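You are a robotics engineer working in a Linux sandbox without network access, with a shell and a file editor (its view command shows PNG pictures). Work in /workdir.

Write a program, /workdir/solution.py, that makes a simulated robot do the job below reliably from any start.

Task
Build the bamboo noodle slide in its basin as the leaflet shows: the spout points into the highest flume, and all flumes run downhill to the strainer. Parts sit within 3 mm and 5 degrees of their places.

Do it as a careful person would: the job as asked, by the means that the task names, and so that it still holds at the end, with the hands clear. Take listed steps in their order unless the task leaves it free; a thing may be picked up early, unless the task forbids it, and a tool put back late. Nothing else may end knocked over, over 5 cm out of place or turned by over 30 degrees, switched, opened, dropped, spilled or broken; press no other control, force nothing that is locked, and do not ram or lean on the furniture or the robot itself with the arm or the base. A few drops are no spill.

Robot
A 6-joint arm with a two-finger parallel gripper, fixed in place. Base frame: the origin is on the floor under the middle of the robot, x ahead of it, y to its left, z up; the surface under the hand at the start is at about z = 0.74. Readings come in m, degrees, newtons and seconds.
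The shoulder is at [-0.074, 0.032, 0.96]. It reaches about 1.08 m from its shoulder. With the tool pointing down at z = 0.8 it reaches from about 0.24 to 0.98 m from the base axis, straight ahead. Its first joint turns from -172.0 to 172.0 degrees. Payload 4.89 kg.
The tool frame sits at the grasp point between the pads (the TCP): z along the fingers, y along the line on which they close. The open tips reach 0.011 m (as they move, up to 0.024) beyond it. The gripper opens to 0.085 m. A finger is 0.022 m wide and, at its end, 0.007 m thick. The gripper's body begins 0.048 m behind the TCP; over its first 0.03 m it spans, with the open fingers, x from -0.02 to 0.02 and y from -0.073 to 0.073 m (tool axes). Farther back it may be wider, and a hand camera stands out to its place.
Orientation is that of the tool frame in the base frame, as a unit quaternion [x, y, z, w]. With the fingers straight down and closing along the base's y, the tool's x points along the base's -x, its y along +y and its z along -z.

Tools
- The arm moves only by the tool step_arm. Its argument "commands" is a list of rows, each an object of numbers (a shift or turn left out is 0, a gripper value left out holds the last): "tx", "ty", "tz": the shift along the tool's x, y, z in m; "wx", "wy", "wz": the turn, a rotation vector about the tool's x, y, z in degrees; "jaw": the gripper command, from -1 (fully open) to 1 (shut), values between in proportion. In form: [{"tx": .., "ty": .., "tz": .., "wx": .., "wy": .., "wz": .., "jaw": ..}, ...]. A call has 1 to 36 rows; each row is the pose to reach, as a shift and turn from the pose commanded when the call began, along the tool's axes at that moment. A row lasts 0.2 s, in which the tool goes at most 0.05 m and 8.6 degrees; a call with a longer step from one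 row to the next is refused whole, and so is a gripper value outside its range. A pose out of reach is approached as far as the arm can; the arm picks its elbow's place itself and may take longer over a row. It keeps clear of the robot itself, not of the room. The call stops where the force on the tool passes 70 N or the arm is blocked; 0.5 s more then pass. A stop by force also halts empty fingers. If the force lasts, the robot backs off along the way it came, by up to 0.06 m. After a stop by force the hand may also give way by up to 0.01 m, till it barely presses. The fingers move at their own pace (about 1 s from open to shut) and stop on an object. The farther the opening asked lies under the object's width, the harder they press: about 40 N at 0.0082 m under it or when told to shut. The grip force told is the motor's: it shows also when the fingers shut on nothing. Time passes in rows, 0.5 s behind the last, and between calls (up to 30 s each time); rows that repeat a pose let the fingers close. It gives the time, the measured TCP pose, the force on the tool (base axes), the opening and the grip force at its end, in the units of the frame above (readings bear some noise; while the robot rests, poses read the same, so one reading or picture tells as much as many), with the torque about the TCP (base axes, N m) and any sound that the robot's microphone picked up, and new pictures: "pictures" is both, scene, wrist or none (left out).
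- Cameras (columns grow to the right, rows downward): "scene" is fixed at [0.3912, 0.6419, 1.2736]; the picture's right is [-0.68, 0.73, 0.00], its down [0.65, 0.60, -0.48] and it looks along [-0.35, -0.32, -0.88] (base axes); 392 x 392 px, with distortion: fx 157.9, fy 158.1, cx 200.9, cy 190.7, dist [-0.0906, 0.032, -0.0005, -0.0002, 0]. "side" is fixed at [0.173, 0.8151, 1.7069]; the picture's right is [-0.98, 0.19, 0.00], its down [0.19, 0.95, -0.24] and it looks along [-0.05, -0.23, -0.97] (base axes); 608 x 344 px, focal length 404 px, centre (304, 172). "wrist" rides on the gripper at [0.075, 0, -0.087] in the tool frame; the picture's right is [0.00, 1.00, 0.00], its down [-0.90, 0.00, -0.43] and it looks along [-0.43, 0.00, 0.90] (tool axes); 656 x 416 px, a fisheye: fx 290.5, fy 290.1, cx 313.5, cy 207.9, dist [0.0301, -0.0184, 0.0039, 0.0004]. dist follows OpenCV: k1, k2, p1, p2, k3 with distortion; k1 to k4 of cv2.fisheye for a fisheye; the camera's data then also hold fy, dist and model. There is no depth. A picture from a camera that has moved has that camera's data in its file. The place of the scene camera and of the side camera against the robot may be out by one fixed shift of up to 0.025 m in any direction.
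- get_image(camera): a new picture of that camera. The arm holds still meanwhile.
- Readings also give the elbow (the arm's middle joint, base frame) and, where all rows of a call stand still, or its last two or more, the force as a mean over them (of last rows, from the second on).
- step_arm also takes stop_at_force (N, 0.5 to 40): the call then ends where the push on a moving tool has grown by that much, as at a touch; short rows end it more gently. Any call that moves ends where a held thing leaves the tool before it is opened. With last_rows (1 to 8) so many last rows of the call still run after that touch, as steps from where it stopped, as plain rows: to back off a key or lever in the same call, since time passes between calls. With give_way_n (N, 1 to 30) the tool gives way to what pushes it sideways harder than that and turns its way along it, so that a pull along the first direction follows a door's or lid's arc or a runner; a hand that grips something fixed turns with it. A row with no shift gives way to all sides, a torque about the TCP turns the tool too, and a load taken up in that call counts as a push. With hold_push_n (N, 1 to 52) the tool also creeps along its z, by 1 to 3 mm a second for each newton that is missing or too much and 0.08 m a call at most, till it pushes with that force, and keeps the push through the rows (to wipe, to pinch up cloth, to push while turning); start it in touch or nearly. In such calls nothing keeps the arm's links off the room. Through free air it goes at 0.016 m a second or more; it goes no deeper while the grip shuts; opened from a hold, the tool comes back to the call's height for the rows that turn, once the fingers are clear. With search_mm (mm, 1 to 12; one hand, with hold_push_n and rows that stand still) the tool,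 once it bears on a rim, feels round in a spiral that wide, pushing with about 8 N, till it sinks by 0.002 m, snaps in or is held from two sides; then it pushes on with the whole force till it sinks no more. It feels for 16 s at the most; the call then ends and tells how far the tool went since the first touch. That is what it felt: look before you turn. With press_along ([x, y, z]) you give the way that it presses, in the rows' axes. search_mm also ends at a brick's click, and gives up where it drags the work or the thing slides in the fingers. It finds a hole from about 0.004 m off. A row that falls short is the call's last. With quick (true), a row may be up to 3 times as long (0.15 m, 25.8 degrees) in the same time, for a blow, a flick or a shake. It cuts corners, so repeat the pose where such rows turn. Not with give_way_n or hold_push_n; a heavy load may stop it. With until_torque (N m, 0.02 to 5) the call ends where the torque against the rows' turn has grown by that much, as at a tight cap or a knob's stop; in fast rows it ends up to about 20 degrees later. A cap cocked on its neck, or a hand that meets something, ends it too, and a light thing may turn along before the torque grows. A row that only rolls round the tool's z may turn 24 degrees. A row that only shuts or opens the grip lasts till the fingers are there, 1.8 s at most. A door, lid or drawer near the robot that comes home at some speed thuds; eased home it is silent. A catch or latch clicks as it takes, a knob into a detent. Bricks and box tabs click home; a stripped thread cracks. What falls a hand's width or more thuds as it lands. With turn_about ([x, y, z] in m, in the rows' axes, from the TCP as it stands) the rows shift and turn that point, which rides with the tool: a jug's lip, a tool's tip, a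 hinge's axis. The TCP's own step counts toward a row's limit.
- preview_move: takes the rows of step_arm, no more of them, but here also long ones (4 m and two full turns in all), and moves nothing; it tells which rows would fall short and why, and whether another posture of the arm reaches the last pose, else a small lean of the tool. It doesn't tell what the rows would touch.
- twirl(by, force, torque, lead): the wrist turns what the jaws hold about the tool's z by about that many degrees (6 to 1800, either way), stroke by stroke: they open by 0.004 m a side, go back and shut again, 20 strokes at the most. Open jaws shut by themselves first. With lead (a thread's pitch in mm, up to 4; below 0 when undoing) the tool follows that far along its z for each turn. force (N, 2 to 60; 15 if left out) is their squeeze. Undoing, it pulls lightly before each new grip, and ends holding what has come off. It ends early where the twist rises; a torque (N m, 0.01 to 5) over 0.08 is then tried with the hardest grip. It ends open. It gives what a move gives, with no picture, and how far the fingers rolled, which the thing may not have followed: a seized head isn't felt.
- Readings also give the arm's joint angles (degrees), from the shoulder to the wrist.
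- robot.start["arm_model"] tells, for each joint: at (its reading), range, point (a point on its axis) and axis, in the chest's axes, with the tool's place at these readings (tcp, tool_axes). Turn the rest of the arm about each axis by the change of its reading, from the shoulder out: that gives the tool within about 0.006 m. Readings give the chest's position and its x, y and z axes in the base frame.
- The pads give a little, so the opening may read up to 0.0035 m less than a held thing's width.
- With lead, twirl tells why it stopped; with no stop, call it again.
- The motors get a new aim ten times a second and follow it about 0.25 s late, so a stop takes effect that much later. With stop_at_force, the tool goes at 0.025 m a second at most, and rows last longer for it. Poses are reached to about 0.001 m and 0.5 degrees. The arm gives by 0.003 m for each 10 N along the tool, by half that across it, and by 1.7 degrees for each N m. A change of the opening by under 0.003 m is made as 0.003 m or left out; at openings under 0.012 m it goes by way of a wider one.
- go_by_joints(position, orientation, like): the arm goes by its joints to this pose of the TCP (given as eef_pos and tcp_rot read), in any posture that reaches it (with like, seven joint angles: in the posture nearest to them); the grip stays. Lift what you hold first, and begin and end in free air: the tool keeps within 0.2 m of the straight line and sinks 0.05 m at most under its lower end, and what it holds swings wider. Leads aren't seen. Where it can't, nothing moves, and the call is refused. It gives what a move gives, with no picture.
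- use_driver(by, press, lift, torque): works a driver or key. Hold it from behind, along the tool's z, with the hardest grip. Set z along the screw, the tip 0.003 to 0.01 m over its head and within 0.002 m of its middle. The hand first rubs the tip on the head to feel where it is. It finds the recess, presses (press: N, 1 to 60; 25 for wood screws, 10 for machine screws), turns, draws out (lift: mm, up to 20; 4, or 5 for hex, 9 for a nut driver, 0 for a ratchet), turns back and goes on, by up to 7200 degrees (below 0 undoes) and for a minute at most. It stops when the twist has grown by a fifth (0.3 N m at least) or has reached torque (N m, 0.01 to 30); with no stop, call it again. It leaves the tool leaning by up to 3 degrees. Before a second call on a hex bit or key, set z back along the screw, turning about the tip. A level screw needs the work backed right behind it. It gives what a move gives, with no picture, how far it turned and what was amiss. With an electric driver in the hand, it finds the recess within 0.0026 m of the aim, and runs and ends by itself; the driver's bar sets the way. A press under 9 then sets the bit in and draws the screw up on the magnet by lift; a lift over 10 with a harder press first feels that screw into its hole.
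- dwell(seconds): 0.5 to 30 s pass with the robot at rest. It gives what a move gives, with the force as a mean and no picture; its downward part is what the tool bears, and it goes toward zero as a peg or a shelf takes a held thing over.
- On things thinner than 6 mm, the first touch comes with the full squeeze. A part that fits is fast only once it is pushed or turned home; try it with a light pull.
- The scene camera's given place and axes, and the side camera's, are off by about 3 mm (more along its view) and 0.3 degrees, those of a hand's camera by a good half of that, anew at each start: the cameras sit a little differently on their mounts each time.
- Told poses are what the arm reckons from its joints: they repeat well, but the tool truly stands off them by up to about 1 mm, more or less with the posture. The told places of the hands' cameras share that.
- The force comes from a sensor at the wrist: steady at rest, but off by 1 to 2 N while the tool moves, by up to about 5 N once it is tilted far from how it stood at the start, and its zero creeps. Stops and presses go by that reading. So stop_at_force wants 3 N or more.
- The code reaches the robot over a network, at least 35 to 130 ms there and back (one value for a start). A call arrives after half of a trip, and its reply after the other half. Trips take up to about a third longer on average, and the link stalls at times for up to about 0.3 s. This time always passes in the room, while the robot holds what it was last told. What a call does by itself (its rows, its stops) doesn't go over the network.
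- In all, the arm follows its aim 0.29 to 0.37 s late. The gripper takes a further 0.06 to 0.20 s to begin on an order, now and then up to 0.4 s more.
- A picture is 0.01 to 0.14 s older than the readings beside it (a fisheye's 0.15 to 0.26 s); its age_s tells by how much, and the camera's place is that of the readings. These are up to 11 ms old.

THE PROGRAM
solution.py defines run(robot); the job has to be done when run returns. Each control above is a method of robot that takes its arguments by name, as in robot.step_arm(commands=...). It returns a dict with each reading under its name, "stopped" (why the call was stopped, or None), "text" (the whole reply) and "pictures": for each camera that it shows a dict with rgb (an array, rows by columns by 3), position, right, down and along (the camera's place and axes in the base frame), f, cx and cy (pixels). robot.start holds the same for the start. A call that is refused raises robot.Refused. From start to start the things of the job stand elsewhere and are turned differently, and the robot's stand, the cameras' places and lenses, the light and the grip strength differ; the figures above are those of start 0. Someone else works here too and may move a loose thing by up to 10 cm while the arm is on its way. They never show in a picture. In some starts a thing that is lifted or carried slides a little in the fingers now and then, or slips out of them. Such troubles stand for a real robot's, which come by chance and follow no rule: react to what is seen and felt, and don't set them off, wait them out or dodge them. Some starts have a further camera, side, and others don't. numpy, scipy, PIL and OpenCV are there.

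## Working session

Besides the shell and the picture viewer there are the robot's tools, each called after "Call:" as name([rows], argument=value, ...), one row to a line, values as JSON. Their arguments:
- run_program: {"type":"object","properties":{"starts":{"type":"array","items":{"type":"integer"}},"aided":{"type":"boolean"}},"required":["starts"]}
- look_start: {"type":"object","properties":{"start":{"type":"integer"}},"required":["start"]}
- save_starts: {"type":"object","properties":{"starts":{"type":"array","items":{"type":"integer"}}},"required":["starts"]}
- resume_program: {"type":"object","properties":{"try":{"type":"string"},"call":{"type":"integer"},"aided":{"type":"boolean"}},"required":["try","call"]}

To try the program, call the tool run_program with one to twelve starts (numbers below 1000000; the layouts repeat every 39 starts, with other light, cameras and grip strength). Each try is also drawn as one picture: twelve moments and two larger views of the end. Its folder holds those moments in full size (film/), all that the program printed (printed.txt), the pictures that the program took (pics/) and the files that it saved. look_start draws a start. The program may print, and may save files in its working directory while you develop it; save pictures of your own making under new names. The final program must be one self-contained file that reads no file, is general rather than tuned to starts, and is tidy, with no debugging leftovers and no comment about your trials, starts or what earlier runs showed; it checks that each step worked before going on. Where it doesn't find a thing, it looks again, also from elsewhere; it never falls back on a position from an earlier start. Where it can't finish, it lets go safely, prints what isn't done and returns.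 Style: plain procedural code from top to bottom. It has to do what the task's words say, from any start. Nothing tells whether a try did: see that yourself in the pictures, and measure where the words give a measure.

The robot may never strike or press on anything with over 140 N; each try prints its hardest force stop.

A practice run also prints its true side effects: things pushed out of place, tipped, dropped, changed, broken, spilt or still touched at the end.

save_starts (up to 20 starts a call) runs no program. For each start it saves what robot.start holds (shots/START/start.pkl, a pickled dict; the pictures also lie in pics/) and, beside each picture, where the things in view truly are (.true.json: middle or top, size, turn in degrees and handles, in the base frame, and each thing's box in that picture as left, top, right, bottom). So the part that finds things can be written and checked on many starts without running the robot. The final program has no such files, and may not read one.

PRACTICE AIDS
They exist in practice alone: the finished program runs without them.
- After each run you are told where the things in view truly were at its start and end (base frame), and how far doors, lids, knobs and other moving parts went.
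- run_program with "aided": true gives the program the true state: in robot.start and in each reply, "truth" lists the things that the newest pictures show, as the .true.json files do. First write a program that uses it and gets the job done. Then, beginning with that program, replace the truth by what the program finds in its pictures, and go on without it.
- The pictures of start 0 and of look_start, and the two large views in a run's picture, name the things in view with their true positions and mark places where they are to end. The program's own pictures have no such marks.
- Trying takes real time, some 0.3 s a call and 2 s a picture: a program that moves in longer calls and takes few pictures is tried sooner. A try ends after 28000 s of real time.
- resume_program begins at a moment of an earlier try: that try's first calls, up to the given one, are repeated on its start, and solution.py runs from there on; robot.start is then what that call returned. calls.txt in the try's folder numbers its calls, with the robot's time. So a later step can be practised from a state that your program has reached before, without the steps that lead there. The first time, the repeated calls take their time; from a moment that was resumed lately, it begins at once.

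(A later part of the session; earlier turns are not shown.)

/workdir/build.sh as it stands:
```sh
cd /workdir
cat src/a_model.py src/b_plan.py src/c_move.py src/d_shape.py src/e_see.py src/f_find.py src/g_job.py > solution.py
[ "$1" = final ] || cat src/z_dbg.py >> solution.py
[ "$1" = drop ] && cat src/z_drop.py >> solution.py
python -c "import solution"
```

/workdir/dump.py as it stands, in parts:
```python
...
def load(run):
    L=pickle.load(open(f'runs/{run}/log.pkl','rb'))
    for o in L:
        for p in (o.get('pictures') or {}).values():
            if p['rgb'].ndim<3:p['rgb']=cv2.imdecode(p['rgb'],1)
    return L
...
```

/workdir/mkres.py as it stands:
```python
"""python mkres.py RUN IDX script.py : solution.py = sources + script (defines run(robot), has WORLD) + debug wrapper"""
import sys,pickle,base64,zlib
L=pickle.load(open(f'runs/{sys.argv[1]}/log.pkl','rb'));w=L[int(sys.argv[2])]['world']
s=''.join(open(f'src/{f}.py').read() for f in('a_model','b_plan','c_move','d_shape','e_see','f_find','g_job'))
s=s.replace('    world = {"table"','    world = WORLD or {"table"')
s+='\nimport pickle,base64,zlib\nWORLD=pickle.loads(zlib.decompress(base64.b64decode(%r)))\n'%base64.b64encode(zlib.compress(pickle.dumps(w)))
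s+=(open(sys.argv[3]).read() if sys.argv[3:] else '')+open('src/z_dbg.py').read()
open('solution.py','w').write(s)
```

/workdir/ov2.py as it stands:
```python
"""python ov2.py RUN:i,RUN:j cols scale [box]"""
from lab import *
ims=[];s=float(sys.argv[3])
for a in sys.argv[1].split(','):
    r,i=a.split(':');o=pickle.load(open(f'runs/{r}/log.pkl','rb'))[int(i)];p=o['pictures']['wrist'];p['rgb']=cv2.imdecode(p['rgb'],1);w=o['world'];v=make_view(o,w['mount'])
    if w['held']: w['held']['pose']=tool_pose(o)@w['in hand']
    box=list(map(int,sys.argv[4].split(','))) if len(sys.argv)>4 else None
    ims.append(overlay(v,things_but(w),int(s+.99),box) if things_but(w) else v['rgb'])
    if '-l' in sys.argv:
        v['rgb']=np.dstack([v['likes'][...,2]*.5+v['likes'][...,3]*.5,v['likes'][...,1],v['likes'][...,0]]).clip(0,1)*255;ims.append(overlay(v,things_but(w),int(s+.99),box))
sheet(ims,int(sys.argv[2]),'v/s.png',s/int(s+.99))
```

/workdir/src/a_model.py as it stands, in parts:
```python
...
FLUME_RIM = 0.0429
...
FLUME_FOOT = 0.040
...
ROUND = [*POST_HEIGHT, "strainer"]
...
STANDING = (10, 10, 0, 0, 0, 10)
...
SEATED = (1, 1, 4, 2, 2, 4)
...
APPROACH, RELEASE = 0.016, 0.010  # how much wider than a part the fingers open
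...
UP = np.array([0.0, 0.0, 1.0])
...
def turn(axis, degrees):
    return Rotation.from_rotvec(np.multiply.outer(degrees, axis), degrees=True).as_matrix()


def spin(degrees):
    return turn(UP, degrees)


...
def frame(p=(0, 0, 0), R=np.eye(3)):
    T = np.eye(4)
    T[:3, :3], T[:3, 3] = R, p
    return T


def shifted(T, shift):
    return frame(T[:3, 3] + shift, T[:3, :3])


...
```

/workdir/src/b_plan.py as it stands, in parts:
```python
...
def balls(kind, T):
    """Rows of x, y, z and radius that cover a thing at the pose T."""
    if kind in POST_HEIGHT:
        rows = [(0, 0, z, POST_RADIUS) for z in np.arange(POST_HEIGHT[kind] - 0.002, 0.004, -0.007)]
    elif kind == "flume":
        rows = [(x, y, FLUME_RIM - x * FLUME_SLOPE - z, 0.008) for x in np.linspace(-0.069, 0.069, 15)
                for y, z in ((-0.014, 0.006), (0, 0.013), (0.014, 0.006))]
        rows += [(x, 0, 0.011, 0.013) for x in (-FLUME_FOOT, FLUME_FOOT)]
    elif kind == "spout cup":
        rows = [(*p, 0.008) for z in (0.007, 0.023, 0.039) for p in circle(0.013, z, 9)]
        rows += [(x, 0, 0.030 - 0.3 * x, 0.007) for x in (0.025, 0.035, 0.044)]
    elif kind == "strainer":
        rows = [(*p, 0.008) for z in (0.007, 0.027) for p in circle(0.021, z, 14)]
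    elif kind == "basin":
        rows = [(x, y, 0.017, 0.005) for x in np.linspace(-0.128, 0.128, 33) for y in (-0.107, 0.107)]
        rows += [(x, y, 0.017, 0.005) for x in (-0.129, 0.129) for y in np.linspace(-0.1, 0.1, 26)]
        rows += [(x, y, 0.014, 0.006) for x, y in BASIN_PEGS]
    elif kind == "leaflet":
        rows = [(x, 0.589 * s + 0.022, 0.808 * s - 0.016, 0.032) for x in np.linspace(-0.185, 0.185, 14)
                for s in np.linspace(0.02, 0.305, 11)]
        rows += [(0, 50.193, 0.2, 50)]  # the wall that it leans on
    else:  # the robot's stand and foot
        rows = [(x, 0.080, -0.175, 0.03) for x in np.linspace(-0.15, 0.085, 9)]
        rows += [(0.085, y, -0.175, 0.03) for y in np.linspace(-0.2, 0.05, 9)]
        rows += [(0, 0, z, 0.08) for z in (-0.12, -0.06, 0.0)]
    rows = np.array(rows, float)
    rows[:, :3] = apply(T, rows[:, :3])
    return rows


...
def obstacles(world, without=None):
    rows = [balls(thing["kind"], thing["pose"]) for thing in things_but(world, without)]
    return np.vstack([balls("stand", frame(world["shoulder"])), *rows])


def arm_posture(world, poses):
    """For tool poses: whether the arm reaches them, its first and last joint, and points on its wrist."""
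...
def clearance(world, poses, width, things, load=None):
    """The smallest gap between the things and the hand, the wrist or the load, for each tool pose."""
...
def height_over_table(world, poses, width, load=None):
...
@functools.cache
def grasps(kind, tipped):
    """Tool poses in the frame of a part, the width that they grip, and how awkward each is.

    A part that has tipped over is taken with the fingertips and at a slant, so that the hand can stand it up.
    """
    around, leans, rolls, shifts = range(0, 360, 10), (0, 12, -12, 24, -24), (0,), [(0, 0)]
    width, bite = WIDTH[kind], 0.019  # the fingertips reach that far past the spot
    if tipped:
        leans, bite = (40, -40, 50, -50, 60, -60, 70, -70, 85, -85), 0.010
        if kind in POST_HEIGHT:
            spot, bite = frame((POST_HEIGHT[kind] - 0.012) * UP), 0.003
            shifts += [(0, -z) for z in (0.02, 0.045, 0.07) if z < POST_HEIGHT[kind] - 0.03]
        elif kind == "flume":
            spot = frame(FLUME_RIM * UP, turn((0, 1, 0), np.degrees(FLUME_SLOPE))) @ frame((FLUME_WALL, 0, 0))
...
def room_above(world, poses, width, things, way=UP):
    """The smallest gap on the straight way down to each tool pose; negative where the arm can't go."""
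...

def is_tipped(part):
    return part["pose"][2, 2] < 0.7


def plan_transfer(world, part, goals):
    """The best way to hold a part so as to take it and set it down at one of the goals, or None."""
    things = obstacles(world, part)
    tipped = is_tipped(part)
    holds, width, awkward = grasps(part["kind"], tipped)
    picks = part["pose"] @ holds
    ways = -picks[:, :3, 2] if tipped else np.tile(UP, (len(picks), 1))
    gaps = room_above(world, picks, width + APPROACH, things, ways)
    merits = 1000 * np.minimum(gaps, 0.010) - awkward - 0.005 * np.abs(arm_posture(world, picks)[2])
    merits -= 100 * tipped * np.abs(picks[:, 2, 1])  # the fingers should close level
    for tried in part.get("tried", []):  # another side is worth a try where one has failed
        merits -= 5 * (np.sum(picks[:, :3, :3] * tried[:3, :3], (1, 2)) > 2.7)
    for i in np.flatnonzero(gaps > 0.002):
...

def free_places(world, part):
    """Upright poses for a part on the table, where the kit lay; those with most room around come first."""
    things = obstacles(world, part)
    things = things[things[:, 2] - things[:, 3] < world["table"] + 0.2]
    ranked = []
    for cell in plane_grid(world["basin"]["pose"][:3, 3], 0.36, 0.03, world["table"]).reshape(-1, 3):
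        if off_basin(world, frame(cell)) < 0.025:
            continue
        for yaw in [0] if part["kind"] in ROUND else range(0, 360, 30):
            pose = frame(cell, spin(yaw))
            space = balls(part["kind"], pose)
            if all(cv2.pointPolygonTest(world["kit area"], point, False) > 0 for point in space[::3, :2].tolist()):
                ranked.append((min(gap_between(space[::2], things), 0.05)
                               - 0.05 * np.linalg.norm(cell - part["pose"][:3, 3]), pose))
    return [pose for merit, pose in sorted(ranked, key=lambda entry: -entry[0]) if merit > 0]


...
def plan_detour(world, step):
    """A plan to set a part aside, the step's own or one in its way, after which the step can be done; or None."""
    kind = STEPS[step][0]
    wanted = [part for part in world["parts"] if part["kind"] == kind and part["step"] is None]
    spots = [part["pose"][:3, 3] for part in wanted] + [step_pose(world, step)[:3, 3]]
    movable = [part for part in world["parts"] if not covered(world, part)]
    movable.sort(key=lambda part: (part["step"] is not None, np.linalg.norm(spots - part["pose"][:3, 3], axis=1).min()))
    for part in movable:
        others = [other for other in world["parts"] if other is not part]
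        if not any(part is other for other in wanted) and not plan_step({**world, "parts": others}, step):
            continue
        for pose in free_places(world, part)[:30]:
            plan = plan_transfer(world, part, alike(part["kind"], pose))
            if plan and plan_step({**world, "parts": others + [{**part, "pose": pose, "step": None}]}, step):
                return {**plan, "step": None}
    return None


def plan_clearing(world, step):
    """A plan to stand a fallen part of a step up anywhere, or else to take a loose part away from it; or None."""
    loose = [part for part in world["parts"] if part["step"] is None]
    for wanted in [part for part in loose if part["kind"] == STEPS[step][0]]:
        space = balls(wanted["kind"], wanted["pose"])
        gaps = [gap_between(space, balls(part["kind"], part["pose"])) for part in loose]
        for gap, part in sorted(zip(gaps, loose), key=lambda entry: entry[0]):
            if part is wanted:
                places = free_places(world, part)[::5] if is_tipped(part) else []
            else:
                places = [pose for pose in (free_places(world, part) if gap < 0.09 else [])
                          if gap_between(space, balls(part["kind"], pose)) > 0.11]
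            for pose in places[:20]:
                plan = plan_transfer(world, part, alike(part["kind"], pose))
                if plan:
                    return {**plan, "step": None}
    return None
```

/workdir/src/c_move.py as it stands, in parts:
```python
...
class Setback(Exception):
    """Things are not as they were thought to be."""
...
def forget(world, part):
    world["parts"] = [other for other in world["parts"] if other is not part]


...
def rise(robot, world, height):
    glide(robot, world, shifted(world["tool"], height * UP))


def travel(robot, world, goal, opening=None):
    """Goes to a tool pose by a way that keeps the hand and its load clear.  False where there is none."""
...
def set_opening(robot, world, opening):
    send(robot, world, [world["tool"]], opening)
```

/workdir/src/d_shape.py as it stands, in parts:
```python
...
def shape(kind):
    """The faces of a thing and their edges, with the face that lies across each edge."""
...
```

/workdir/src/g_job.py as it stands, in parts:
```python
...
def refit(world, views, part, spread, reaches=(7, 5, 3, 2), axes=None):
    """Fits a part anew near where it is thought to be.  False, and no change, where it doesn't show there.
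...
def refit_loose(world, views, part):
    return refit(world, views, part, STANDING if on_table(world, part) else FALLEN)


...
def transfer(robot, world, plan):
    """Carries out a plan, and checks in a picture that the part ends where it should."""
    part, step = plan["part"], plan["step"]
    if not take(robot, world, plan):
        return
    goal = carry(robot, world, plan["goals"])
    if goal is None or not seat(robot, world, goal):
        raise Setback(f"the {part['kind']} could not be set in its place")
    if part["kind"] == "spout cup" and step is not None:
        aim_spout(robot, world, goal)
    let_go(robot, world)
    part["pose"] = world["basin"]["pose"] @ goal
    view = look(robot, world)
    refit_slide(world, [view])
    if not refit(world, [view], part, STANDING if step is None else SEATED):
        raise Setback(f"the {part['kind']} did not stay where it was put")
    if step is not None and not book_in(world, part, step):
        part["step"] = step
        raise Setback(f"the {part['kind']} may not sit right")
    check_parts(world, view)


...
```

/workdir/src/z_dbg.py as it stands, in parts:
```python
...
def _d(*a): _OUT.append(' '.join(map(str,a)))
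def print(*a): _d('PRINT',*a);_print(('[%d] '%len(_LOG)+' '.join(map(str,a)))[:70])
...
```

```bash
cd /workdir && grep -n "PRINT\|DROP\|search\|STEP" runs/017_start28/dbg.txt | cut -c1-150 | head -20; grep "refit short" runs/017_start28/dbg.txt | tail -2; python ov2.py 017_start28:64,017_start28:62 2 0.9
```

```text
24:      search short post  0.2s ([0.341, 0.278, 0.74], 0.32, 'err [-1.4, 4.2, 3.0]  tilt 90/0.0')
25:      search short post (0, 90, 0) 1.0s ([0.345, 0.291, 0.753], 0.8, 'err [3.0, 17.3, 15.5]  tilt 90/90.3')
28:STEP 1 short post merit 12.1 lean 12 12
58:STEP None tall post merit 23.6 lean 0 0
88:STEP None riser merit 25.0 lean 0 0
118:PRINT Setback: no short post can be brought to its place.
142:PRINT Setback: no short post can be brought to its place.
166:PRINT Setback: no short post can be brought to its place.
190:PRINT Setback: no short post can be brought to its place.
214:PRINT Setback: no short post can be brought to its place.
238:PRINT Setback: no short post can be brought to its place.
241:PRINT Not done: step 3 (short post), step 4 (flume), step 5 (medium post), step 6 (medium post), step 7 (flume), step 8 (tall post), step 9 (tall 
      refit short post True 1714 0.87 0.94 d [-0.0, 0.1, 0.0, 0.1, -0.0, 0.0] err [2.7, 17.3, 15.3]  tilt 90/90.2
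      refit short post True 1731 0.87 0.93 d [0.0, 0.3, -0.5, -0.1, 0.0, 0.0] err [-0.2, -0.8, -0.5]  tilt 0/0.1Traceback (most recent call last):
  File "/workdir/ov2.py", line 5, in <module>
    r,i=a.split(':');o=pickle.load(open(f'runs/{r}/log.pkl','rb'))[int(i)];p=o['pictures']['wrist'];p['rgb']=cv2.imdecode(p['rgb'],1);w=o['world'];v=make_view(o,w['mount'])
                                                                             ~^^^^^^^^^^^^
KeyError: 'pictures'
```

View /workdir/v/s.png

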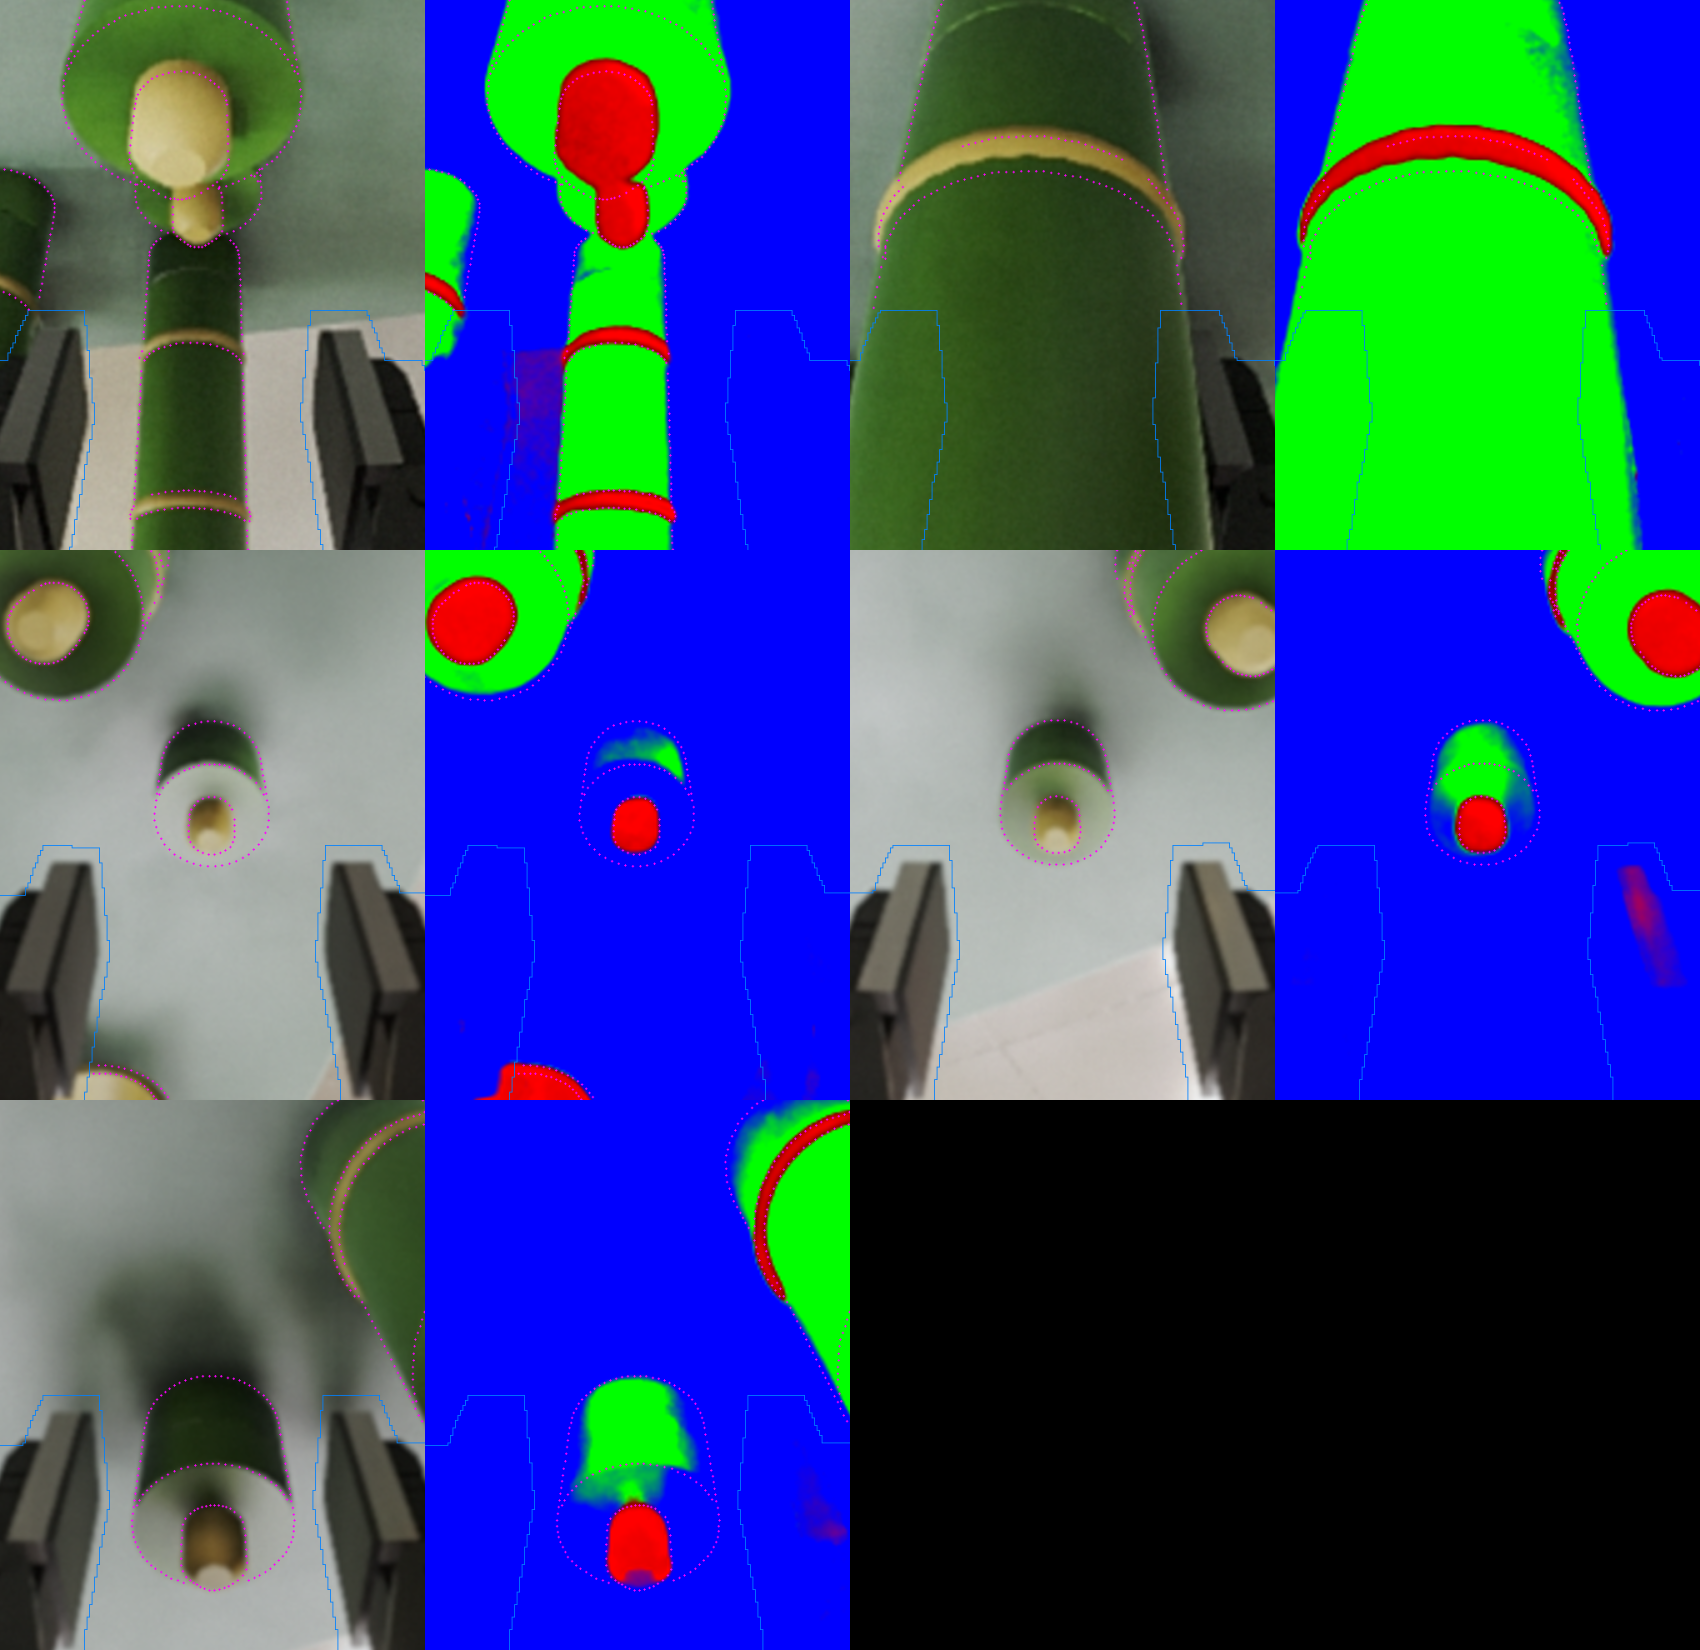

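```bash
cd /workdir && cat > x2.py <<'E'
import pickle,sys
for f in('a_model','b_plan'): exec(open(f'src/{f}.py').read())
L=pickle.load(open('runs/017_start28/log.pkl','rb'));w=[e['world'] for e in L if 'world' in e][-1]
for q in w['parts']:
  if is_tipped(q):
    k=q['kind'];T=q['pose'];holds,width,_=grasps(k,True);Q=T@holds;low=height_over_table(w,Q,width+APPROACH)>.003;g,f,l,_=arm_posture(w,Q)
    gp=room_above(w,Q,width+APPROACH,obstacles(w,q),-Q[:,:3,2])
    print(k,T[:3,3].round(3),T[:3,2].round(2))
    for i in np.flatnonzero(low):print('  z',Q[i,:3,2].round(2),'x',Q[i,:3,0].round(2),g[i],round(l[i]),round(gp[i],4),round(clearance(w,Q[i:i+1],width+APPROACH,obstacles(w,q))[0],4))
print(w['leaflet']['pose'][:3,3])
E
python x2.py; python - <<'E'
import pickle
s=pickle.load(open('/workdir/shots/0/start.pkl','rb'));print(s['arm_model']['range'],s['arm_model']['at'])
E
```

```text
flume [0.351 0.732 0.752] [-0.32  0.92  0.22]
  z [ 0.18 -0.74 -0.65] x [-0.14  0.63 -0.76] False 159 -1.0 -0.0223
  z [ 0.15 -0.64 -0.75] x [-0.17  0.73 -0.66] False 155 -1.0 -0.0222
  z [ 0.19 -0.82 -0.54] x [ 0.12 -0.52  0.84] False -17 -1.0 -0.019
  z [ 0.18 -0.74 -0.65] x [ 0.14 -0.63  0.76] False -21 -1.0 -0.0223
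  z [ 0.15 -0.64 -0.75] x [ 0.17 -0.73  0.66] False -25 -1.0 -0.0222
short post [0.345 0.291 0.752] [-0.16 -0.99 -0.  ]
  z [ 0.11  0.63 -0.76] x [-0.12 -0.75 -0.64] False -85 -1.0 -0.0048
  z [ 0.09  0.49 -0.86] x [-0.14 -0.85 -0.5 ] True -76 -1.0 0.0201
  z [ 0.07  0.34 -0.94] x [-0.15 -0.93 -0.34] True -69 0.04 0.04
  z [ 0.02  0.09 -1.  ] x [-0.16 -0.98 -0.09] True -59 0.04 0.04
  z [ 0.2   0.06 -0.98] x [-0.15 -0.98 -0.09] True -55 0.04 0.04
  z [-0.15  0.12 -0.98] x [0.18 0.98 0.09] True 117 0.04 0.04
  z [ 0.11  0.63 -0.76] x [0.12 0.75 0.64] False 95 -1.0 -0.0048
  z [ 0.09  0.49 -0.86] x [0.14 0.85 0.5 ] True 104 -1.0 0.0201
  z [ 0.07  0.34 -0.94] x [0.15 0.93 0.34] True 111 0.04 0.04
  z [ 0.02  0.09 -1.  ] x [0.16 0.98 0.09] True 121 0.04 0.04
  z [ 0.2   0.06 -0.98] x [0.15 0.98 0.09] True 125 0.04 0.04
  z [-0.15  0.12 -0.98] x [-0.18 -0.98 -0.09] True -63 0.04 0.04
[0.48854514 0.54912194 0.74      ]
[[-170.0, 170.0], [-95.0, 112.0], [0.0, 0.0], [2.0, 164.0], [-66.0, 273.0], [-170.0, 170.0], [-175.0, 175.0]] [76.6, 15.11, 0.0, 94.17, 109.27, 90.03, 76.57]
```

```bash
cd /workdir && python - <<'E'
s=open('src/b_plan.py').read()
def rep(a,b):
    global s
    assert s.count(a)==1,a
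    s=s.replace(a,b)
rep('''def grasps(kind, tipped):''','''def grasps(kind, tipped, laid_down):''')
rep('''    A part that has tipped over is taken with the fingertips and at a slant, so that the hand can stand it up.
''','''    A part that has tipped over is taken with the fingertips and at a slant, so that the hand can stand it up.
    A flume is then held by its end wall, or by a foot if it is only to be laid down elsewhere.
''')
rep('''        elif kind == "flume":
            spot = frame(FLUME_RIM * UP, turn''','''        elif kind == "flume" and laid_down:
            spot, bite = frame((-FLUME_FOOT, 0, 0.011)), 0.004
            around, leans, width = (90, -90), (78, -78, 90, -90), 0.024
        elif kind == "flume":
            spot = frame(FLUME_RIM * UP, turn''')
rep('''def is_tipped(part):
    return part["pose"][2, 2] < 0.7
''','''def is_tipped(pose):
    return pose[2, 2] < 0.7
''')
rep('''tipped = is_tipped(part)
    holds, width, awkward = grasps(part["kind"], tipped)''','''tipped = is_tipped(part["pose"])
    holds, width, awkward = grasps(part["kind"], tipped, is_tipped(goals[0]))''')
rep('''def free_places(world, part):
    """Upright poses for a part on the table, where the kit lay; those with most room around come first."""
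    things = obstacles(world, part)
''','''def free_places(world, part, tilt=np.eye(3)):
    """Poses for a part on the table, where the kit lay; those with most room around come first."""
    rest = frame(-(shape(part["kind"])["quads"] @ tilt[2]).min() * UP, tilt)
    things = obstacles(world, part)
''')
rep('''        for yaw in [0] if part["kind"] in ROUND else range(0, 360, 30):
            pose = frame(cell, spin(yaw))
''','''        for yaw in [0] if part["kind"] in ROUND and not is_tipped(rest) else range(0, 360, 30):
            pose = frame(cell, spin(yaw)) @ rest
''')
rep('''        for pose in free_places(world, part)[:30]:
''','''        places = free_places(world, part)[:30]
        if is_tipped(part["pose"]):
            places += free_places(world, part, part["pose"][:3, :3])[:600:5]
        for pose in places:
''')
rep('''if is_tipped(part) else []''','''if is_tipped(part["pose"]) else []''')
open('src/b_plan.py','w').write(s)
s=open('src/g_job.py').read()
rep('''    if not refit(world, [view], part, STANDING if step is None else SEATED):''','''    if not (refit_loose(world, [view], part) if step is None else refit(world, [view], part, SEATED)):''')
open('src/g_job.py','w').write(s)
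E
sed -i 's/grasps(k,True)/grasps(k,True,False)/' t_fall3.py; sed -i "s/for f in('a_model','b_plan')/for f in('a_model','b_plan','d_shape')/" t_plan.py
export OMP_NUM_THREADS=1 OPENBLAS_NUM_THREADS=1; (timeout 560 python t_fall3.py 0 1 2 6 7 > /tmp/a.txt 2>&1 &) ; timeout 560 python t_fall3.py 3 4 5 8 9 > /tmp/b.txt 2>&1; sleep 25; cat /tmp/a.txt /tmp/b.txt
```

```text
0 st:0 sh:X3(17/17/0) sh:1 fl:1 me:1 me:2 fl:0 ta:0 ta:0 fl:1 ri:0 sp:1 27s
1 st:0 sh:0 sh:2 fl:1 me:0 me:0 fl:0 ta:0 ta:0 fl:X0(5/0/0) ri:0 sp:1 19s
2 st:1 sh:X2(17/9/0) sh:1 fl:1 me:2 me:0 fl:0 ta:0 ta:0 fl:1 ri:1 sp:0 28s
6 st:0 sh:1 sh:3 fl:1 me:0 me:1 fl:1 ta:0 ta:0 fl:1 ri:0 sp:0 24s
7 st:0 sh:0 sh:1 fl:1 me:2 me:0 fl:0 ta:0 ta:0 fl:1 ri:1 sp:0 19s
3 st:1 sh:0 sh:1 fl:1 me:1 me:0 fl:0 ta:1 ta:0 fl:0 ri:0 sp:0 19s
4 st:0 sh:0 sh:0 fl:0 me:0 me:0 fl:1 ta:0 ta:0 fl:0 ri:0 sp:0 12s
5 st:0 sh:1 sh:1 fl:1 me:0 me:0 fl:0 ta:0 ta:0 fl:1 ri:0 sp:1 19s
8 st:1 sh:0 sh:0 fl:1 me:0 me:3 fl:1 ta:0 ta:0 fl:1 ri:0 sp:1 22s
9 st:0 sh:2 sh:2 fl:1 me:1 me:2 fl:1 ta:0 ta:1 fl:0 ri:0 sp:1 27s
```

```bash
cd /workdir && python mkres.py 016_start28 78 && python -c "import solution" && echo ok
```

```text
ok
```

Call:
resume_program(try="016_start28", call=78, aided=true)

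```text
start 28: the program ran to its end; ended at 827 s after 271 calls; force stops 0; side effects: none; picture: runs/018_start28/film.png
truly, at the start (base frame, m): somen slide basin middle [0.334, 0.561, 0.75], turned -90.0 degrees; short bamboo post middle [0.416, 0.338, 0.759], turned 21.0 degrees; short bamboo post middle [0.29, 0.319, 0.759], turned -64.0 degrees; bamboo flume middle [0.153, 0.554, 0.765], turned -84.0 degrees; medium bamboo post middle [0.154, 0.367, 0.78], turned -153.0 degrees; medium bamboo post middle [0.426, 0.395, 0.78], turned 45.0 degrees; bamboo flume middle [0.335, 0.746, 0.765], turned 4.0 degrees; tall bamboo post middle [0.264, 0.393, 0.801], turned -51.0 degrees; tall bamboo post middle [0.36, 0.317, 0.801], turned -89.0 degrees; bamboo flume middle [0.418, 0.824, 0.765], turned -7.0 degrees; bamboo riser middle [0.405, 0.285, 0.829], turned -87.0 degrees; spout cup middle [0.14, 0.706, 0.763], turned 66.0 degrees; noodle strainer middle [0.196, 0.807, 0.757], turned -22.0 degrees; slide leaflet middle [0.584, 0.552, 0.873], turned -91.0 degrees
truly, at the end (base frame, m): somen slide basin middle [0.334, 0.561, 0.75], turned -90.0 degrees; short bamboo post middle [0.265, 0.484, 0.767], turned 67.0 degrees; short bamboo post middle [0.266, 0.563, 0.767], turned -160.0 degrees; bamboo flume middle [0.266, 0.524, 0.801], turned 90.0 degrees; medium bamboo post middle [0.388, 0.473, 0.788], turned -167.0 degrees; medium bamboo post middle [0.308, 0.473, 0.788], turned 61.0 degrees; bamboo flume middle [0.397, 0.555, 0.885], turned -90.0 degrees; tall bamboo post middle [0.397, 0.514, 0.809], turned -64.0 degrees; tall bamboo post middle [0.396, 0.594, 0.809], turned -76.0 degrees; bamboo flume middle [0.348, 0.473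, 0.843], turned 179.0 degrees; bamboo riser middle [0.396, 0.656, 0.837], turned -59.0 degrees; spout cup middle [0.396, 0.641, 0.939], turned -90.0 degrees; noodle strainer middle [0.271, 0.62, 0.765], turned -44.0 degrees; slide leaflet middle [0.584, 0.552, 0.873], turned -91.0 degrees
[29] aside short post
[150] Setback: the flume is gone from its place.
```

```bash
cd /workdir && grep -n "PRINT\|DROP\|search\|STEP" runs/018_start28/dbg.txt | cut -c1-150 | head -40; n=$(grep -n "PRINT" runs/018_start28/dbg.txt | head -1 | cut -d: -f1); sed -n "$((n-12)),$((n))p" runs/018_start28/dbg.txt | cut -c1-190
```

```text
24:      search short post  0.2s ([0.341, 0.279, 0.74], 0.34, 'err [-1.3, 4.8, 3.0]  tilt 90/0.0')
25:      search short post (0, 90, 0) 1.2s ([0.345, 0.291, 0.753], 0.81, 'err [3.2, 17.2, 15.5]  tilt 90/90.9')
28:STEP 1 short post merit 12.2 lean 12 12
58:STEP None short post merit 6.9 lean 21 21
90:STEP 2 short post merit 13.9 lean 50 40
123:STEP 3 flume merit 23.1 lean 0 0
155:STEP 4 medium post merit 21.2 lean 0 0
187:STEP 5 medium post merit 25.0 lean 0 0
218:STEP 6 flume merit 18.2 lean 0 0
253:PRINT Setback: the flume is gone from its place.
273:      search flume  1.7s ([0.356, 0.706, 0.74], 0.6, 'err [1.9, 1.9, 3.0] 3.3 tilt 6/0.0')
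274:      search flume (0, 0, 78) 1.4s None
275:      search flume (0, 0, -78) 1.4s None
277:STEP 7 tall post merit 21.2 lean 0 0
307:STEP 8 tall post merit 23.6 lean 0 0
338:STEP 9 flume merit 22.3 lean 0 0
343:STEP 9 flume merit 22.1 lean 0 0
378:STEP 10 riser merit 24.3 lean 0 0
408:STEP 11 spout cup merit 23.0 lean 0 0
      slide 30519 0.94 0.68 [0.1, 0.2, 0.0] err [-0.5, -0.9, 0.0] -0.1 tilt 0/0.0 
144 549.3 glide<seat<transfer [0.3113, 0.4735, 0.8869] F [1.0, -0.4, 0.5] w 0.0415  
145 551.8 feel_down<seat<transfer [0.3111, 0.4744, 0.8712] F [0.6, 0.0, 1.1] w 0.0415 ['stopped in row 9: the force on the tool changed by as much as was aske'] stopped in row 9: the force o
      depth [-0.4, 1.0, 0.4] nudge [0. 0. 0.]
146 552.7 look<measure<seat [0.3117, 0.474, 0.8718] F [1.1, -0.1, 0.3] w 0.0415  
      refit flume True 18482 0.99 0.83 d [0.5, -0.2, -0.5, -0.0, -0.3, 0.1] err [-0.8, -0.4, 0.7] 0.4 tilt 3/0.2
      slide 32232 0.95 0.63 [0.0, -0.4, 0.1] err [-0.9, -0.9, -0.0] 0.0 tilt 0/0.0 
147 554.3 set_opening<let_go<transfer [0.3116, 0.4742, 0.8714] F [0.9, -0.2, 0.3] w 0.0516  
148 556.0 glide<rise<let_go [0.3111, 0.4736, 0.9262] F [1.0, -0.2, -0.2] w 0.0516  
149 557.0 look<transfer [0.3111, 0.4736, 0.926] F [0.9, 0.2, -0.1] w 0.0516  
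      slide 25347 0.94 0.65 [0.2, 0.1, -0.1] err [-0.8, -1.0, -0.0] -0.1 tilt 0/0.0 
      refit flume True 14573 0.99 0.94 d [0.2, 0.6, -0.1, -0.2, 0.2, -0.7] err [-1.1, -1.5, -0.1] 0.3 tilt 0/0.3
PRINT Setback: the flume is gone from its place.
```

```bash
cd /workdir && cat > src/z_drop.py <<'E'
_take=take;_rng=np.random.default_rng(int(_tm.time()));_DROPS={3,6,9,int(_rng.choice([0,11]))}
def take(robot,world,plan):
    r=_take(robot,world,plan)
    if r and plan['step'] in _DROPS:
        _DROPS.discard(plan['step']);part=world['held'];k=part['kind']
        for n in range(60):
            a=_rng.uniform(0,360);ang={'riser':12,'tall post':16,'medium post':25,'flume':55}.get(k,68)
            R=turn(spin(0 if k=='flume' else a)[:,0]*_rng.choice([-1,1]),ang)
            G=shifted(world['origin']@frame(R=spin(_rng.normal(0,n))@R),(.022 if k=='flume' else .032)*UP)@np.linalg.inv(world['in hand'])
            if height_over_table(world,G[None],.07)[0]>.003 and clearance(world,G[None],.07,obstacles(world,part),balls(k,world['in hand']))[0]>.002 and travel(robot,world,G):break
        else:return r
        _d('DROP',k);_print('[%d] DROP'%len(_LOG),k[:5])
        world['held']=None;forget(world,part);set_opening(robot,world,world['grip']+.02);rise(robot,world,.05)
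        raise Setback('')
    return r
E
sh build.sh drop
```

```text
(no output)
```

Call:
run_program(starts=[33,34,36,37], aided=true)

```text
start 33: the program ran to its end; ended at 746 s after 314 calls; force stops 0; side effects: none; picture: runs/019_start33/film.png
truly, at the start (base frame, m): somen slide basin middle [0.196, 0.634, 0.75], turned -94.0 degrees; short bamboo post middle [0.296, 0.424, 0.759], turned 122.0 degrees; short bamboo post middle [0.031, 0.392, 0.759], turned -163.0 degrees; bamboo flume middle [0.024, 0.581, 0.765], turned 103.0 degrees; medium bamboo post middle [0.395, 0.399, 0.78], turned 147.0 degrees; medium bamboo post middle [0.115, 0.373, 0.78], turned 90.0 degrees; bamboo flume middle [0.237, 0.817, 0.765], turned 8.0 degrees; tall bamboo post middle [0.121, 0.426, 0.801], turned -101.0 degrees; tall bamboo post middle [0.065, 0.449, 0.801], turned -70.0 degrees; bamboo flume middle [0.188, 0.92, 0.765], turned 4.0 degrees; bamboo riser middle [0.239, 0.419, 0.829], turned -127.0 degrees; spout cup middle [-0.004, 0.81, 0.763], turned -58.0 degrees; noodle strainer middle [0.008, 0.913, 0.757], turned -105.0 degrees; slide leaflet middle [0.429, 0.655, 0.873], turned -90.0 degrees
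truly, at the end (base frame, m): somen slide basin middle [0.196, 0.634, 0.75], turned -94.0 degrees; short bamboo post middle [0.128, 0.64, 0.767], turned 164.0 degrees; short bamboo post middle [0.123, 0.56, 0.767], turned -165.0 degrees; bamboo flume middle [0.204, 0.546, 0.843], turned 176.0 degrees; medium bamboo post middle [0.244, 0.543, 0.788], turned 175.0 degrees; medium bamboo post middle [0.164, 0.548, 0.788], turned 162.0 degrees; bamboo flume middle [0.125, 0.601, 0.801], turned 86.0 degrees; tall bamboo post middle [0.259, 0.664, 0.809], turned -107.0 degrees; tall bamboo post middle [0.255, 0.584, 0.809], turned -90.0 degrees; bamboo flume middle [0.256, 0.624, 0.885], turned -93.0 degrees; bamboo riser middle [0.263, 0.725, 0.837], turned -117.0 degrees; spout cup middle [0.263, 0.71, 0.939], turned -93.0 degrees; noodle strainer middle [0.138, 0.697, 0.765], turned -124.0 degrees; slide leaflet middle [0.429, 0.655, 0.873], turned -90.0 degrees
[29] Setback: the strainer is gone from its place.
[117] Setback: the fingers did not get round the medium post.
[177] DROP flume
[179] Setback: .

start 34: the program ran to its end; ended at 764 s after 333 calls; force stops 0; side effects: none; picture: runs/019_start34/film.png
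truly, at the start (base frame, m): somen slide basin middle [0.274, 0.618, 0.75], turned -89.0 degrees; short bamboo post middle [0.083, 0.473, 0.759], turned -10.0 degrees; short bamboo post middle [0.125, 0.373, 0.759], turned 8.0 degrees; bamboo flume middle [0.111, 0.589, 0.765], turned -102.0 degrees; medium bamboo post middle [0.366, 0.402, 0.78], turned -86.0 degrees; medium bamboo post middle [0.201, 0.376, 0.78], turned -90.0 degrees; bamboo flume middle [0.295, 0.79, 0.765], turned 0.0 degrees; tall bamboo post middle [0.298, 0.443, 0.801], turned -92.0 degrees; tall bamboo post middle [0.208, 0.447, 0.801], turned -93.0 degrees; bamboo flume middle [0.224, 0.856, 0.765], turned -6.0 degrees; bamboo riser middle [0.385, 0.344, 0.829], turned -81.0 degrees; spout cup middle [0.093, 0.753, 0.763], turned -96.0 degrees; noodle strainer middle [0.092, 0.85, 0.757], turned 136.0 degrees
truly, at the end (base frame, m): somen slide basin middle [0.274, 0.618, 0.75], turned -89.0 degrees; short bamboo post middle [0.206, 0.54, 0.767], turned -26.0 degrees; short bamboo post middle [0.205, 0.62, 0.767], turned 39.0 degrees; bamboo flume middle [0.205, 0.58, 0.801], turned 90.0 degrees; medium bamboo post middle [0.328, 0.531, 0.788], turned -71.0 degrees; medium bamboo post middle [0.248, 0.53, 0.788], turned -14.0 degrees; bamboo flume middle [0.288, 0.531, 0.843], turned -179.0 degrees; tall bamboo post middle [0.335, 0.653, 0.809], turned -86.0 degrees; tall bamboo post middle [0.336, 0.572, 0.809], turned -102.0 degrees; bamboo flume middle [0.335, 0.613, 0.885], turned -89.0 degrees; bamboo riser middle [0.335, 0.713, 0.837], turned -51.0 degrees; spout cup middle [0.334, 0.699, 0.939], turned -91.0 degrees; noodle strainer middle [0.211, 0.677, 0.765], turned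 122.0 degrees; slide leaflet middle [0.499, 0.634, 0.873], turned -91.0 degrees
[85] DROP flume
[87] Setback: .
[226] DROP flume
[228] Setback: .
[287] DROP spout
[289] Setback: .

start 36: the program ran to its end; ended at 779 s after 334 calls; force stops 0; side effects: none; picture: runs/019_start36/film.png
truly, at the start (base frame, m): somen slide basin middle [0.227, 0.562, 0.75], turned -86.0 degrees; short bamboo post middle [0.064, 0.346, 0.759], turned 136.0 degrees; short bamboo post middle [0.008, 0.363, 0.759], turned -140.0 degrees; bamboo flume middle [0.05, 0.582, 0.765], turned -77.0 degrees; medium bamboo post middle [0.066, 0.446, 0.78], turned 97.0 degrees; medium bamboo post middle [0.163, 0.351, 0.78], turned -172.0 degrees; bamboo flume middle [0.221, 0.742, 0.765], turned -2.0 degrees; tall bamboo post middle [0.216, 0.35, 0.801], turned -80.0 degrees; tall bamboo post middle [0.284, 0.295, 0.801], turned -123.0 degrees; bamboo flume middle [0.258, 0.813, 0.765], turned -8.0 degrees; bamboo riser middle [0.388, 0.282, 0.829], turned -127.0 degrees; spout cup middle [0.051, 0.741, 0.763], turned 128.0 degrees; noodle strainer middle [0.117, 0.833, 0.757], turned -111.0 degrees
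truly, at the end (base frame, m): somen slide basin middle [0.227, 0.562, 0.75], turned -86.0 degrees; short bamboo post middle [0.163, 0.48, 0.767], turned 124.0 degrees; short bamboo post middle [0.158, 0.559, 0.767], turned -135.0 degrees; bamboo flume middle [0.246, 0.475, 0.843], turned -176.0 degrees; medium bamboo post middle [0.206, 0.473, 0.788], turned 86.0 degrees; medium bamboo post middle [0.286, 0.478, 0.788], turned -169.0 degrees; bamboo flume middle [0.16, 0.52, 0.801], turned 94.0 degrees; tall bamboo post middle [0.291, 0.52, 0.809], turned -90.0 degrees; tall bamboo post middle [0.286, 0.599, 0.809], turned -91.0 degrees; bamboo flume middle [0.288, 0.559, 0.885], turned -86.0 degrees; bamboo riser middle [0.283, 0.661, 0.837], turned -96.0 degrees; spout cup middle [0.283, 0.645, 0.939], turned -86.0 degrees; noodle strainer middle [0.16, 0.617, 0.765], turned -121.0 degrees; slide leaflet middle [0.472, 0.545, 0.873], turned -94.0 degrees
[146] DROP flume
[148] Setback: .
[231] DROP flume
[233] Setback: .
[291] DROP spout
[293] Setback: .

start 37: the program ran to its end; ended at 815 s after 356 calls; force stops 0; side effects: none; picture: runs/019_start37/film.png
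truly, at the start (base frame, m): somen slide basin middle [0.247, 0.562, 0.75], turned -92.0 degrees; short bamboo post middle [0.068, 0.363, 0.759], turned -108.0 degrees; short bamboo post middle [0.379, 0.313, 0.759], turned -9.0 degrees; bamboo flume middle [0.061, 0.5, 0.765], turned -70.0 degrees; medium bamboo post middle [0.122, 0.374, 0.78], turned -126.0 degrees; medium bamboo post middle [0.348, 0.363, 0.78], turned -148.0 degrees; bamboo flume middle [0.245, 0.739, 0.765], turned -3.0 degrees; tall bamboo post middle [0.206, 0.359, 0.801], turned -104.0 degrees; tall bamboo post middle [0.254, 0.372, 0.801], turned -104.0 degrees; bamboo flume middle [0.258, 0.816, 0.765], turned -8.0 degrees; bamboo riser middle [0.285, 0.319, 0.829], turned -99.0 degrees; spout cup middle [0.066, 0.644, 0.763], turned -61.0 degrees; noodle strainer middle [0.126, 0.856, 0.757], turned -54.0 degrees; slide leaflet middle [0.485, 0.579, 0.873], turned -90.0 degrees
truly, at the end (base frame, m): somen slide basin middle [0.247, 0.562, 0.75], turned -92.0 degrees; short bamboo post middle [0.176, 0.487, 0.767], turned -109.0 degrees; short bamboo post middle [0.179, 0.567, 0.767], turned 110.0 degrees; bamboo flume middle [0.257, 0.473, 0.843], turned 178.0 degrees; medium bamboo post middle [0.217, 0.475, 0.788], turned -113.0 degrees; medium bamboo post middle [0.297, 0.472, 0.788], turned -135.0 degrees; bamboo flume middle [0.177, 0.527, 0.801], turned 88.0 degrees; tall bamboo post middle [0.307, 0.513, 0.809], turned 179.0 degrees; tall bamboo post middle [0.31, 0.593, 0.809], turned -90.0 degrees; bamboo flume middle [0.308, 0.553, 0.885], turned -92.0 degrees; bamboo riser middle [0.313, 0.655, 0.837], turned -73.0 degrees; spout cup middle [0.312, 0.64, 0.939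], turned -92.0 degrees; noodle strainer middle [0.187, 0.623, 0.765], turned -72.0 degrees; slide leaflet middle [0.485, 0.579, 0.873], turned -90.0 degrees
[146] DROP flume
[148] Setback: .
[223] Setback: the flume is gone from its place.
[245] DROP flume
[247] Setback: .
[312] DROP spout
[314] Setback: .
```

```bash
cd /workdir && for s in 33 34 36 37; do echo == $s; grep "search flume\|search spout" runs/019_start$s/dbg.txt | tail -n +5 | grep -v None | cut -c7-120; grep "STEP" runs/019_start$s/dbg.txt | grep -v "lean 0 0" | tr '\n' ';'; echo; done; n=$(grep -n "did not get round" runs/019_start33/dbg.txt | head -1 | cut -d: -f1); sed -n "$((n-11)),$((n))p" runs/019_start33/dbg.txt | cut -c1-190;  grep "search strainer" runs/019_start33/dbg.txt | cut -c7-120
```

```text
== 33
search flume  2.4s ([0.019, 0.579, 0.74], 0.89, 'err [0.1, 0.1, 0.0] 0.5 tilt 0/0.0')
STEP 0 strainer merit 22.9 lean 12 12;STEP 1 short post merit 23.0 lean 12 12;STEP 2 short post merit 20.6 lean 12 12;STEP 9 flume merit 19.8 lean 8 8;
== 34
search flume  2.5s ([0.109, 0.591, 0.74], 0.9, 'err [-0.3, -0.0, 0.0] 0.0 tilt 0/0.0')
search flume  1.3s ([0.22, 0.857, 0.74], 0.86, 'err [-0.0, 0.7, 0.0] 0.3 tilt 0/0.0')
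search flume (0, 0, -78) 1.0s ([0.244, 0.864, 0.765], 0.41, 'err [23.8, 8.1, 24.9] -175.2 tilt 0/46.5')
search spout cup (73, 90, 0) 1.4s ([0.041, 0.831, 0.761], 0.75, 'err [-21.9, 7.3, 35.5] 0.4 tilt 90/90.0')
search spout cup (-73, 90, 0) 1.4s ([0.085, 0.819, 0.76], 0.87, 'err [22.0, -4.9, 35.2] 0.4 tilt 90/89.8')
STEP 5 medium post merit 21.0 lean 12 12;STEP 11 spout cup merit 12.9 lean 40 50;
== 36
search flume (0, 0, 78) 0.7s ([0.03, 0.573, 0.751], 0.75, 'err [24.2, 1.2, 21.3] 0.5 tilt 78/77.7')
search flume (0, 0, -78) 0.7s ([0.029, 0.577, 0.75], 0.57, 'err [23.3, 5.0, 20.0] -168.2 tilt 78/77.4')
search flume  1.0s ([0.255, 0.811, 0.74], 0.76, 'err [0.6, -1.0, 0.0] -0.1 tilt 0/0.0')
search flume (0, 0, 78) 0.9s ([0.282, 0.812, 0.76], 0.42, 'err [27.9, -0.5, 20.1] -3.5 tilt 0/49.7')
search flume (0, 0, -78) 1.0s ([0.281, 0.82, 0.76], 0.41, 'err [27.1, 7.8, 20.4] -174.7 tilt 0/51.3')
search spout cup  1.1s ([0.06, 0.71, 0.74], 0.71, 'err [0.5, -1.1, 0.0] 0.3 tilt 0/0.0')
search spout cup (73, 90, 0) 1.5s ([0.051, 0.685, 0.76], 0.38, 'err [-8.1, -25.5, 20.3] -9.0 tilt 0/73.5')
search spout cup (-73, 90, 0) 1.4s ([0.062, 0.736, 0.759], 0.36, 'err [2.8, 25.1, 19.1] 9.3 tilt 0/84.7')
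STEP 6 flume merit 20.8 lean 58 21;
== 37
search flume (0, 0, 78) 1.2s ([0.044, 0.49, 0.752], 0.9, 'err [24.0, 6.9, 21.8] -0.2 tilt 78/77.7')
search flume (0, 0, -78) 1.1s ([0.042, 0.494, 0.751], 0.67, 'err [22.3, 10.8, 21.0] -169.2 tilt 78/77.7')
search flume (0, 0, 78) 1.1s ([0.265, 0.773, 0.753], 0.65, 'err [20.2, -16.0, 23.3] 169.0 tilt 78/77.6')
search flume (0, 0, -78) 1.1s ([0.268, 0.777, 0.753], 0.86, 'err [22.8, -11.8, 22.6] 0.0 tilt 78/77.6')
search spout cup  1.3s ([0.076, 0.658, 0.74], 0.69, 'err [-0.0, 0.2, 0.0] -0.0 tilt 0/0.0')
search spout cup (73, 90, 0) 1.7s ([0.07, 0.68, 0.762], 0.36, 'err [-6.8, 22.5, 22.2] -4.9 tilt 0/81.6')
search spout cup (-73, 90, 0) 1.7s ([0.09, 0.634, 0.763], 0.35, 'err [13.6, -23.6, 23.5] 10.5 tilt 0/83.3')
STEP 6 flume merit 20.8 lean 58 21;STEP 9 flume merit 20.5 lean 58 21;
110 276.2 glide<rise<let_go [0.1245, 0.6007, 0.8807] F [-0.6, 0.3, -0.6] w 0.0512  
111 277.2 look<transfer [0.1245, 0.6007, 0.8806] F [-0.7, 0.4, -0.7] w 0.0512  
      slide 36169 0.99 0.83 [-0.4, 0.4, -0.1] err [-0.7, 0.0, 0.0] 0.5 tilt 0/0.0 
      refit flume True 17112 0.97 0.88 d [0.7, -0.0, 0.6, 0.4, -0.0, -0.3] err [-0.3, -0.5, 0.6] 0.3 tilt 0/0.4
STEP 4 medium post merit 21.0 lean 0 0
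112 282.9 travel<take<transfer [0.3939, 0.3991, 0.8642] F [-0.6, 0.6, 0.8] w 0.0424  
113 283.8 look<take<transfer [0.3938, 0.3991, 0.8643] F [-0.5, 0.6, 0.6] w 0.0424  
      refit medium post True 2882 0.89 0.93 d [0.4, 0.0, 0.0, -0.0, -0.0, 0.0] err [-0.4, -0.5, -0.0]  tilt 0/0.0
114 285.1 glide<take<transfer [0.3944, 0.3981, 0.8645] F [-1.2, 0.2, 0.2] w 0.0424  
115 289.8 feel_down<take<transfer [0.3949, 0.3987, 0.814] F [-1.1, 0.3, 0.2] w 0.0424 ['stopped in row 19: the force on the tool changed by as much as was ask'] stopped in row 19: the force 
116 291.5 glide<take<transfer [0.3944, 0.3977, 0.8641] F [-0.4, 0.5, 0.5] w 0.0424  
PRINT Setback: the fingers did not get round the medium post.
search strainer  0.3s ([0.008, 0.913, 0.74], 0.78, 'err [0.0, -0.1, 0.0]  tilt 0/0.0')
search strainer  0.2s ([0.051, 0.828, 0.74], 0.81, 'err [-0.1, -0.7, 0.0]  tilt 0/0.0')
search strainer (0, 90, 0) 2.2s ([0.064, 0.843, 0.755], 0.61, 'err [12.8, 13.9, 15.1]  tilt 0/70.8')
```

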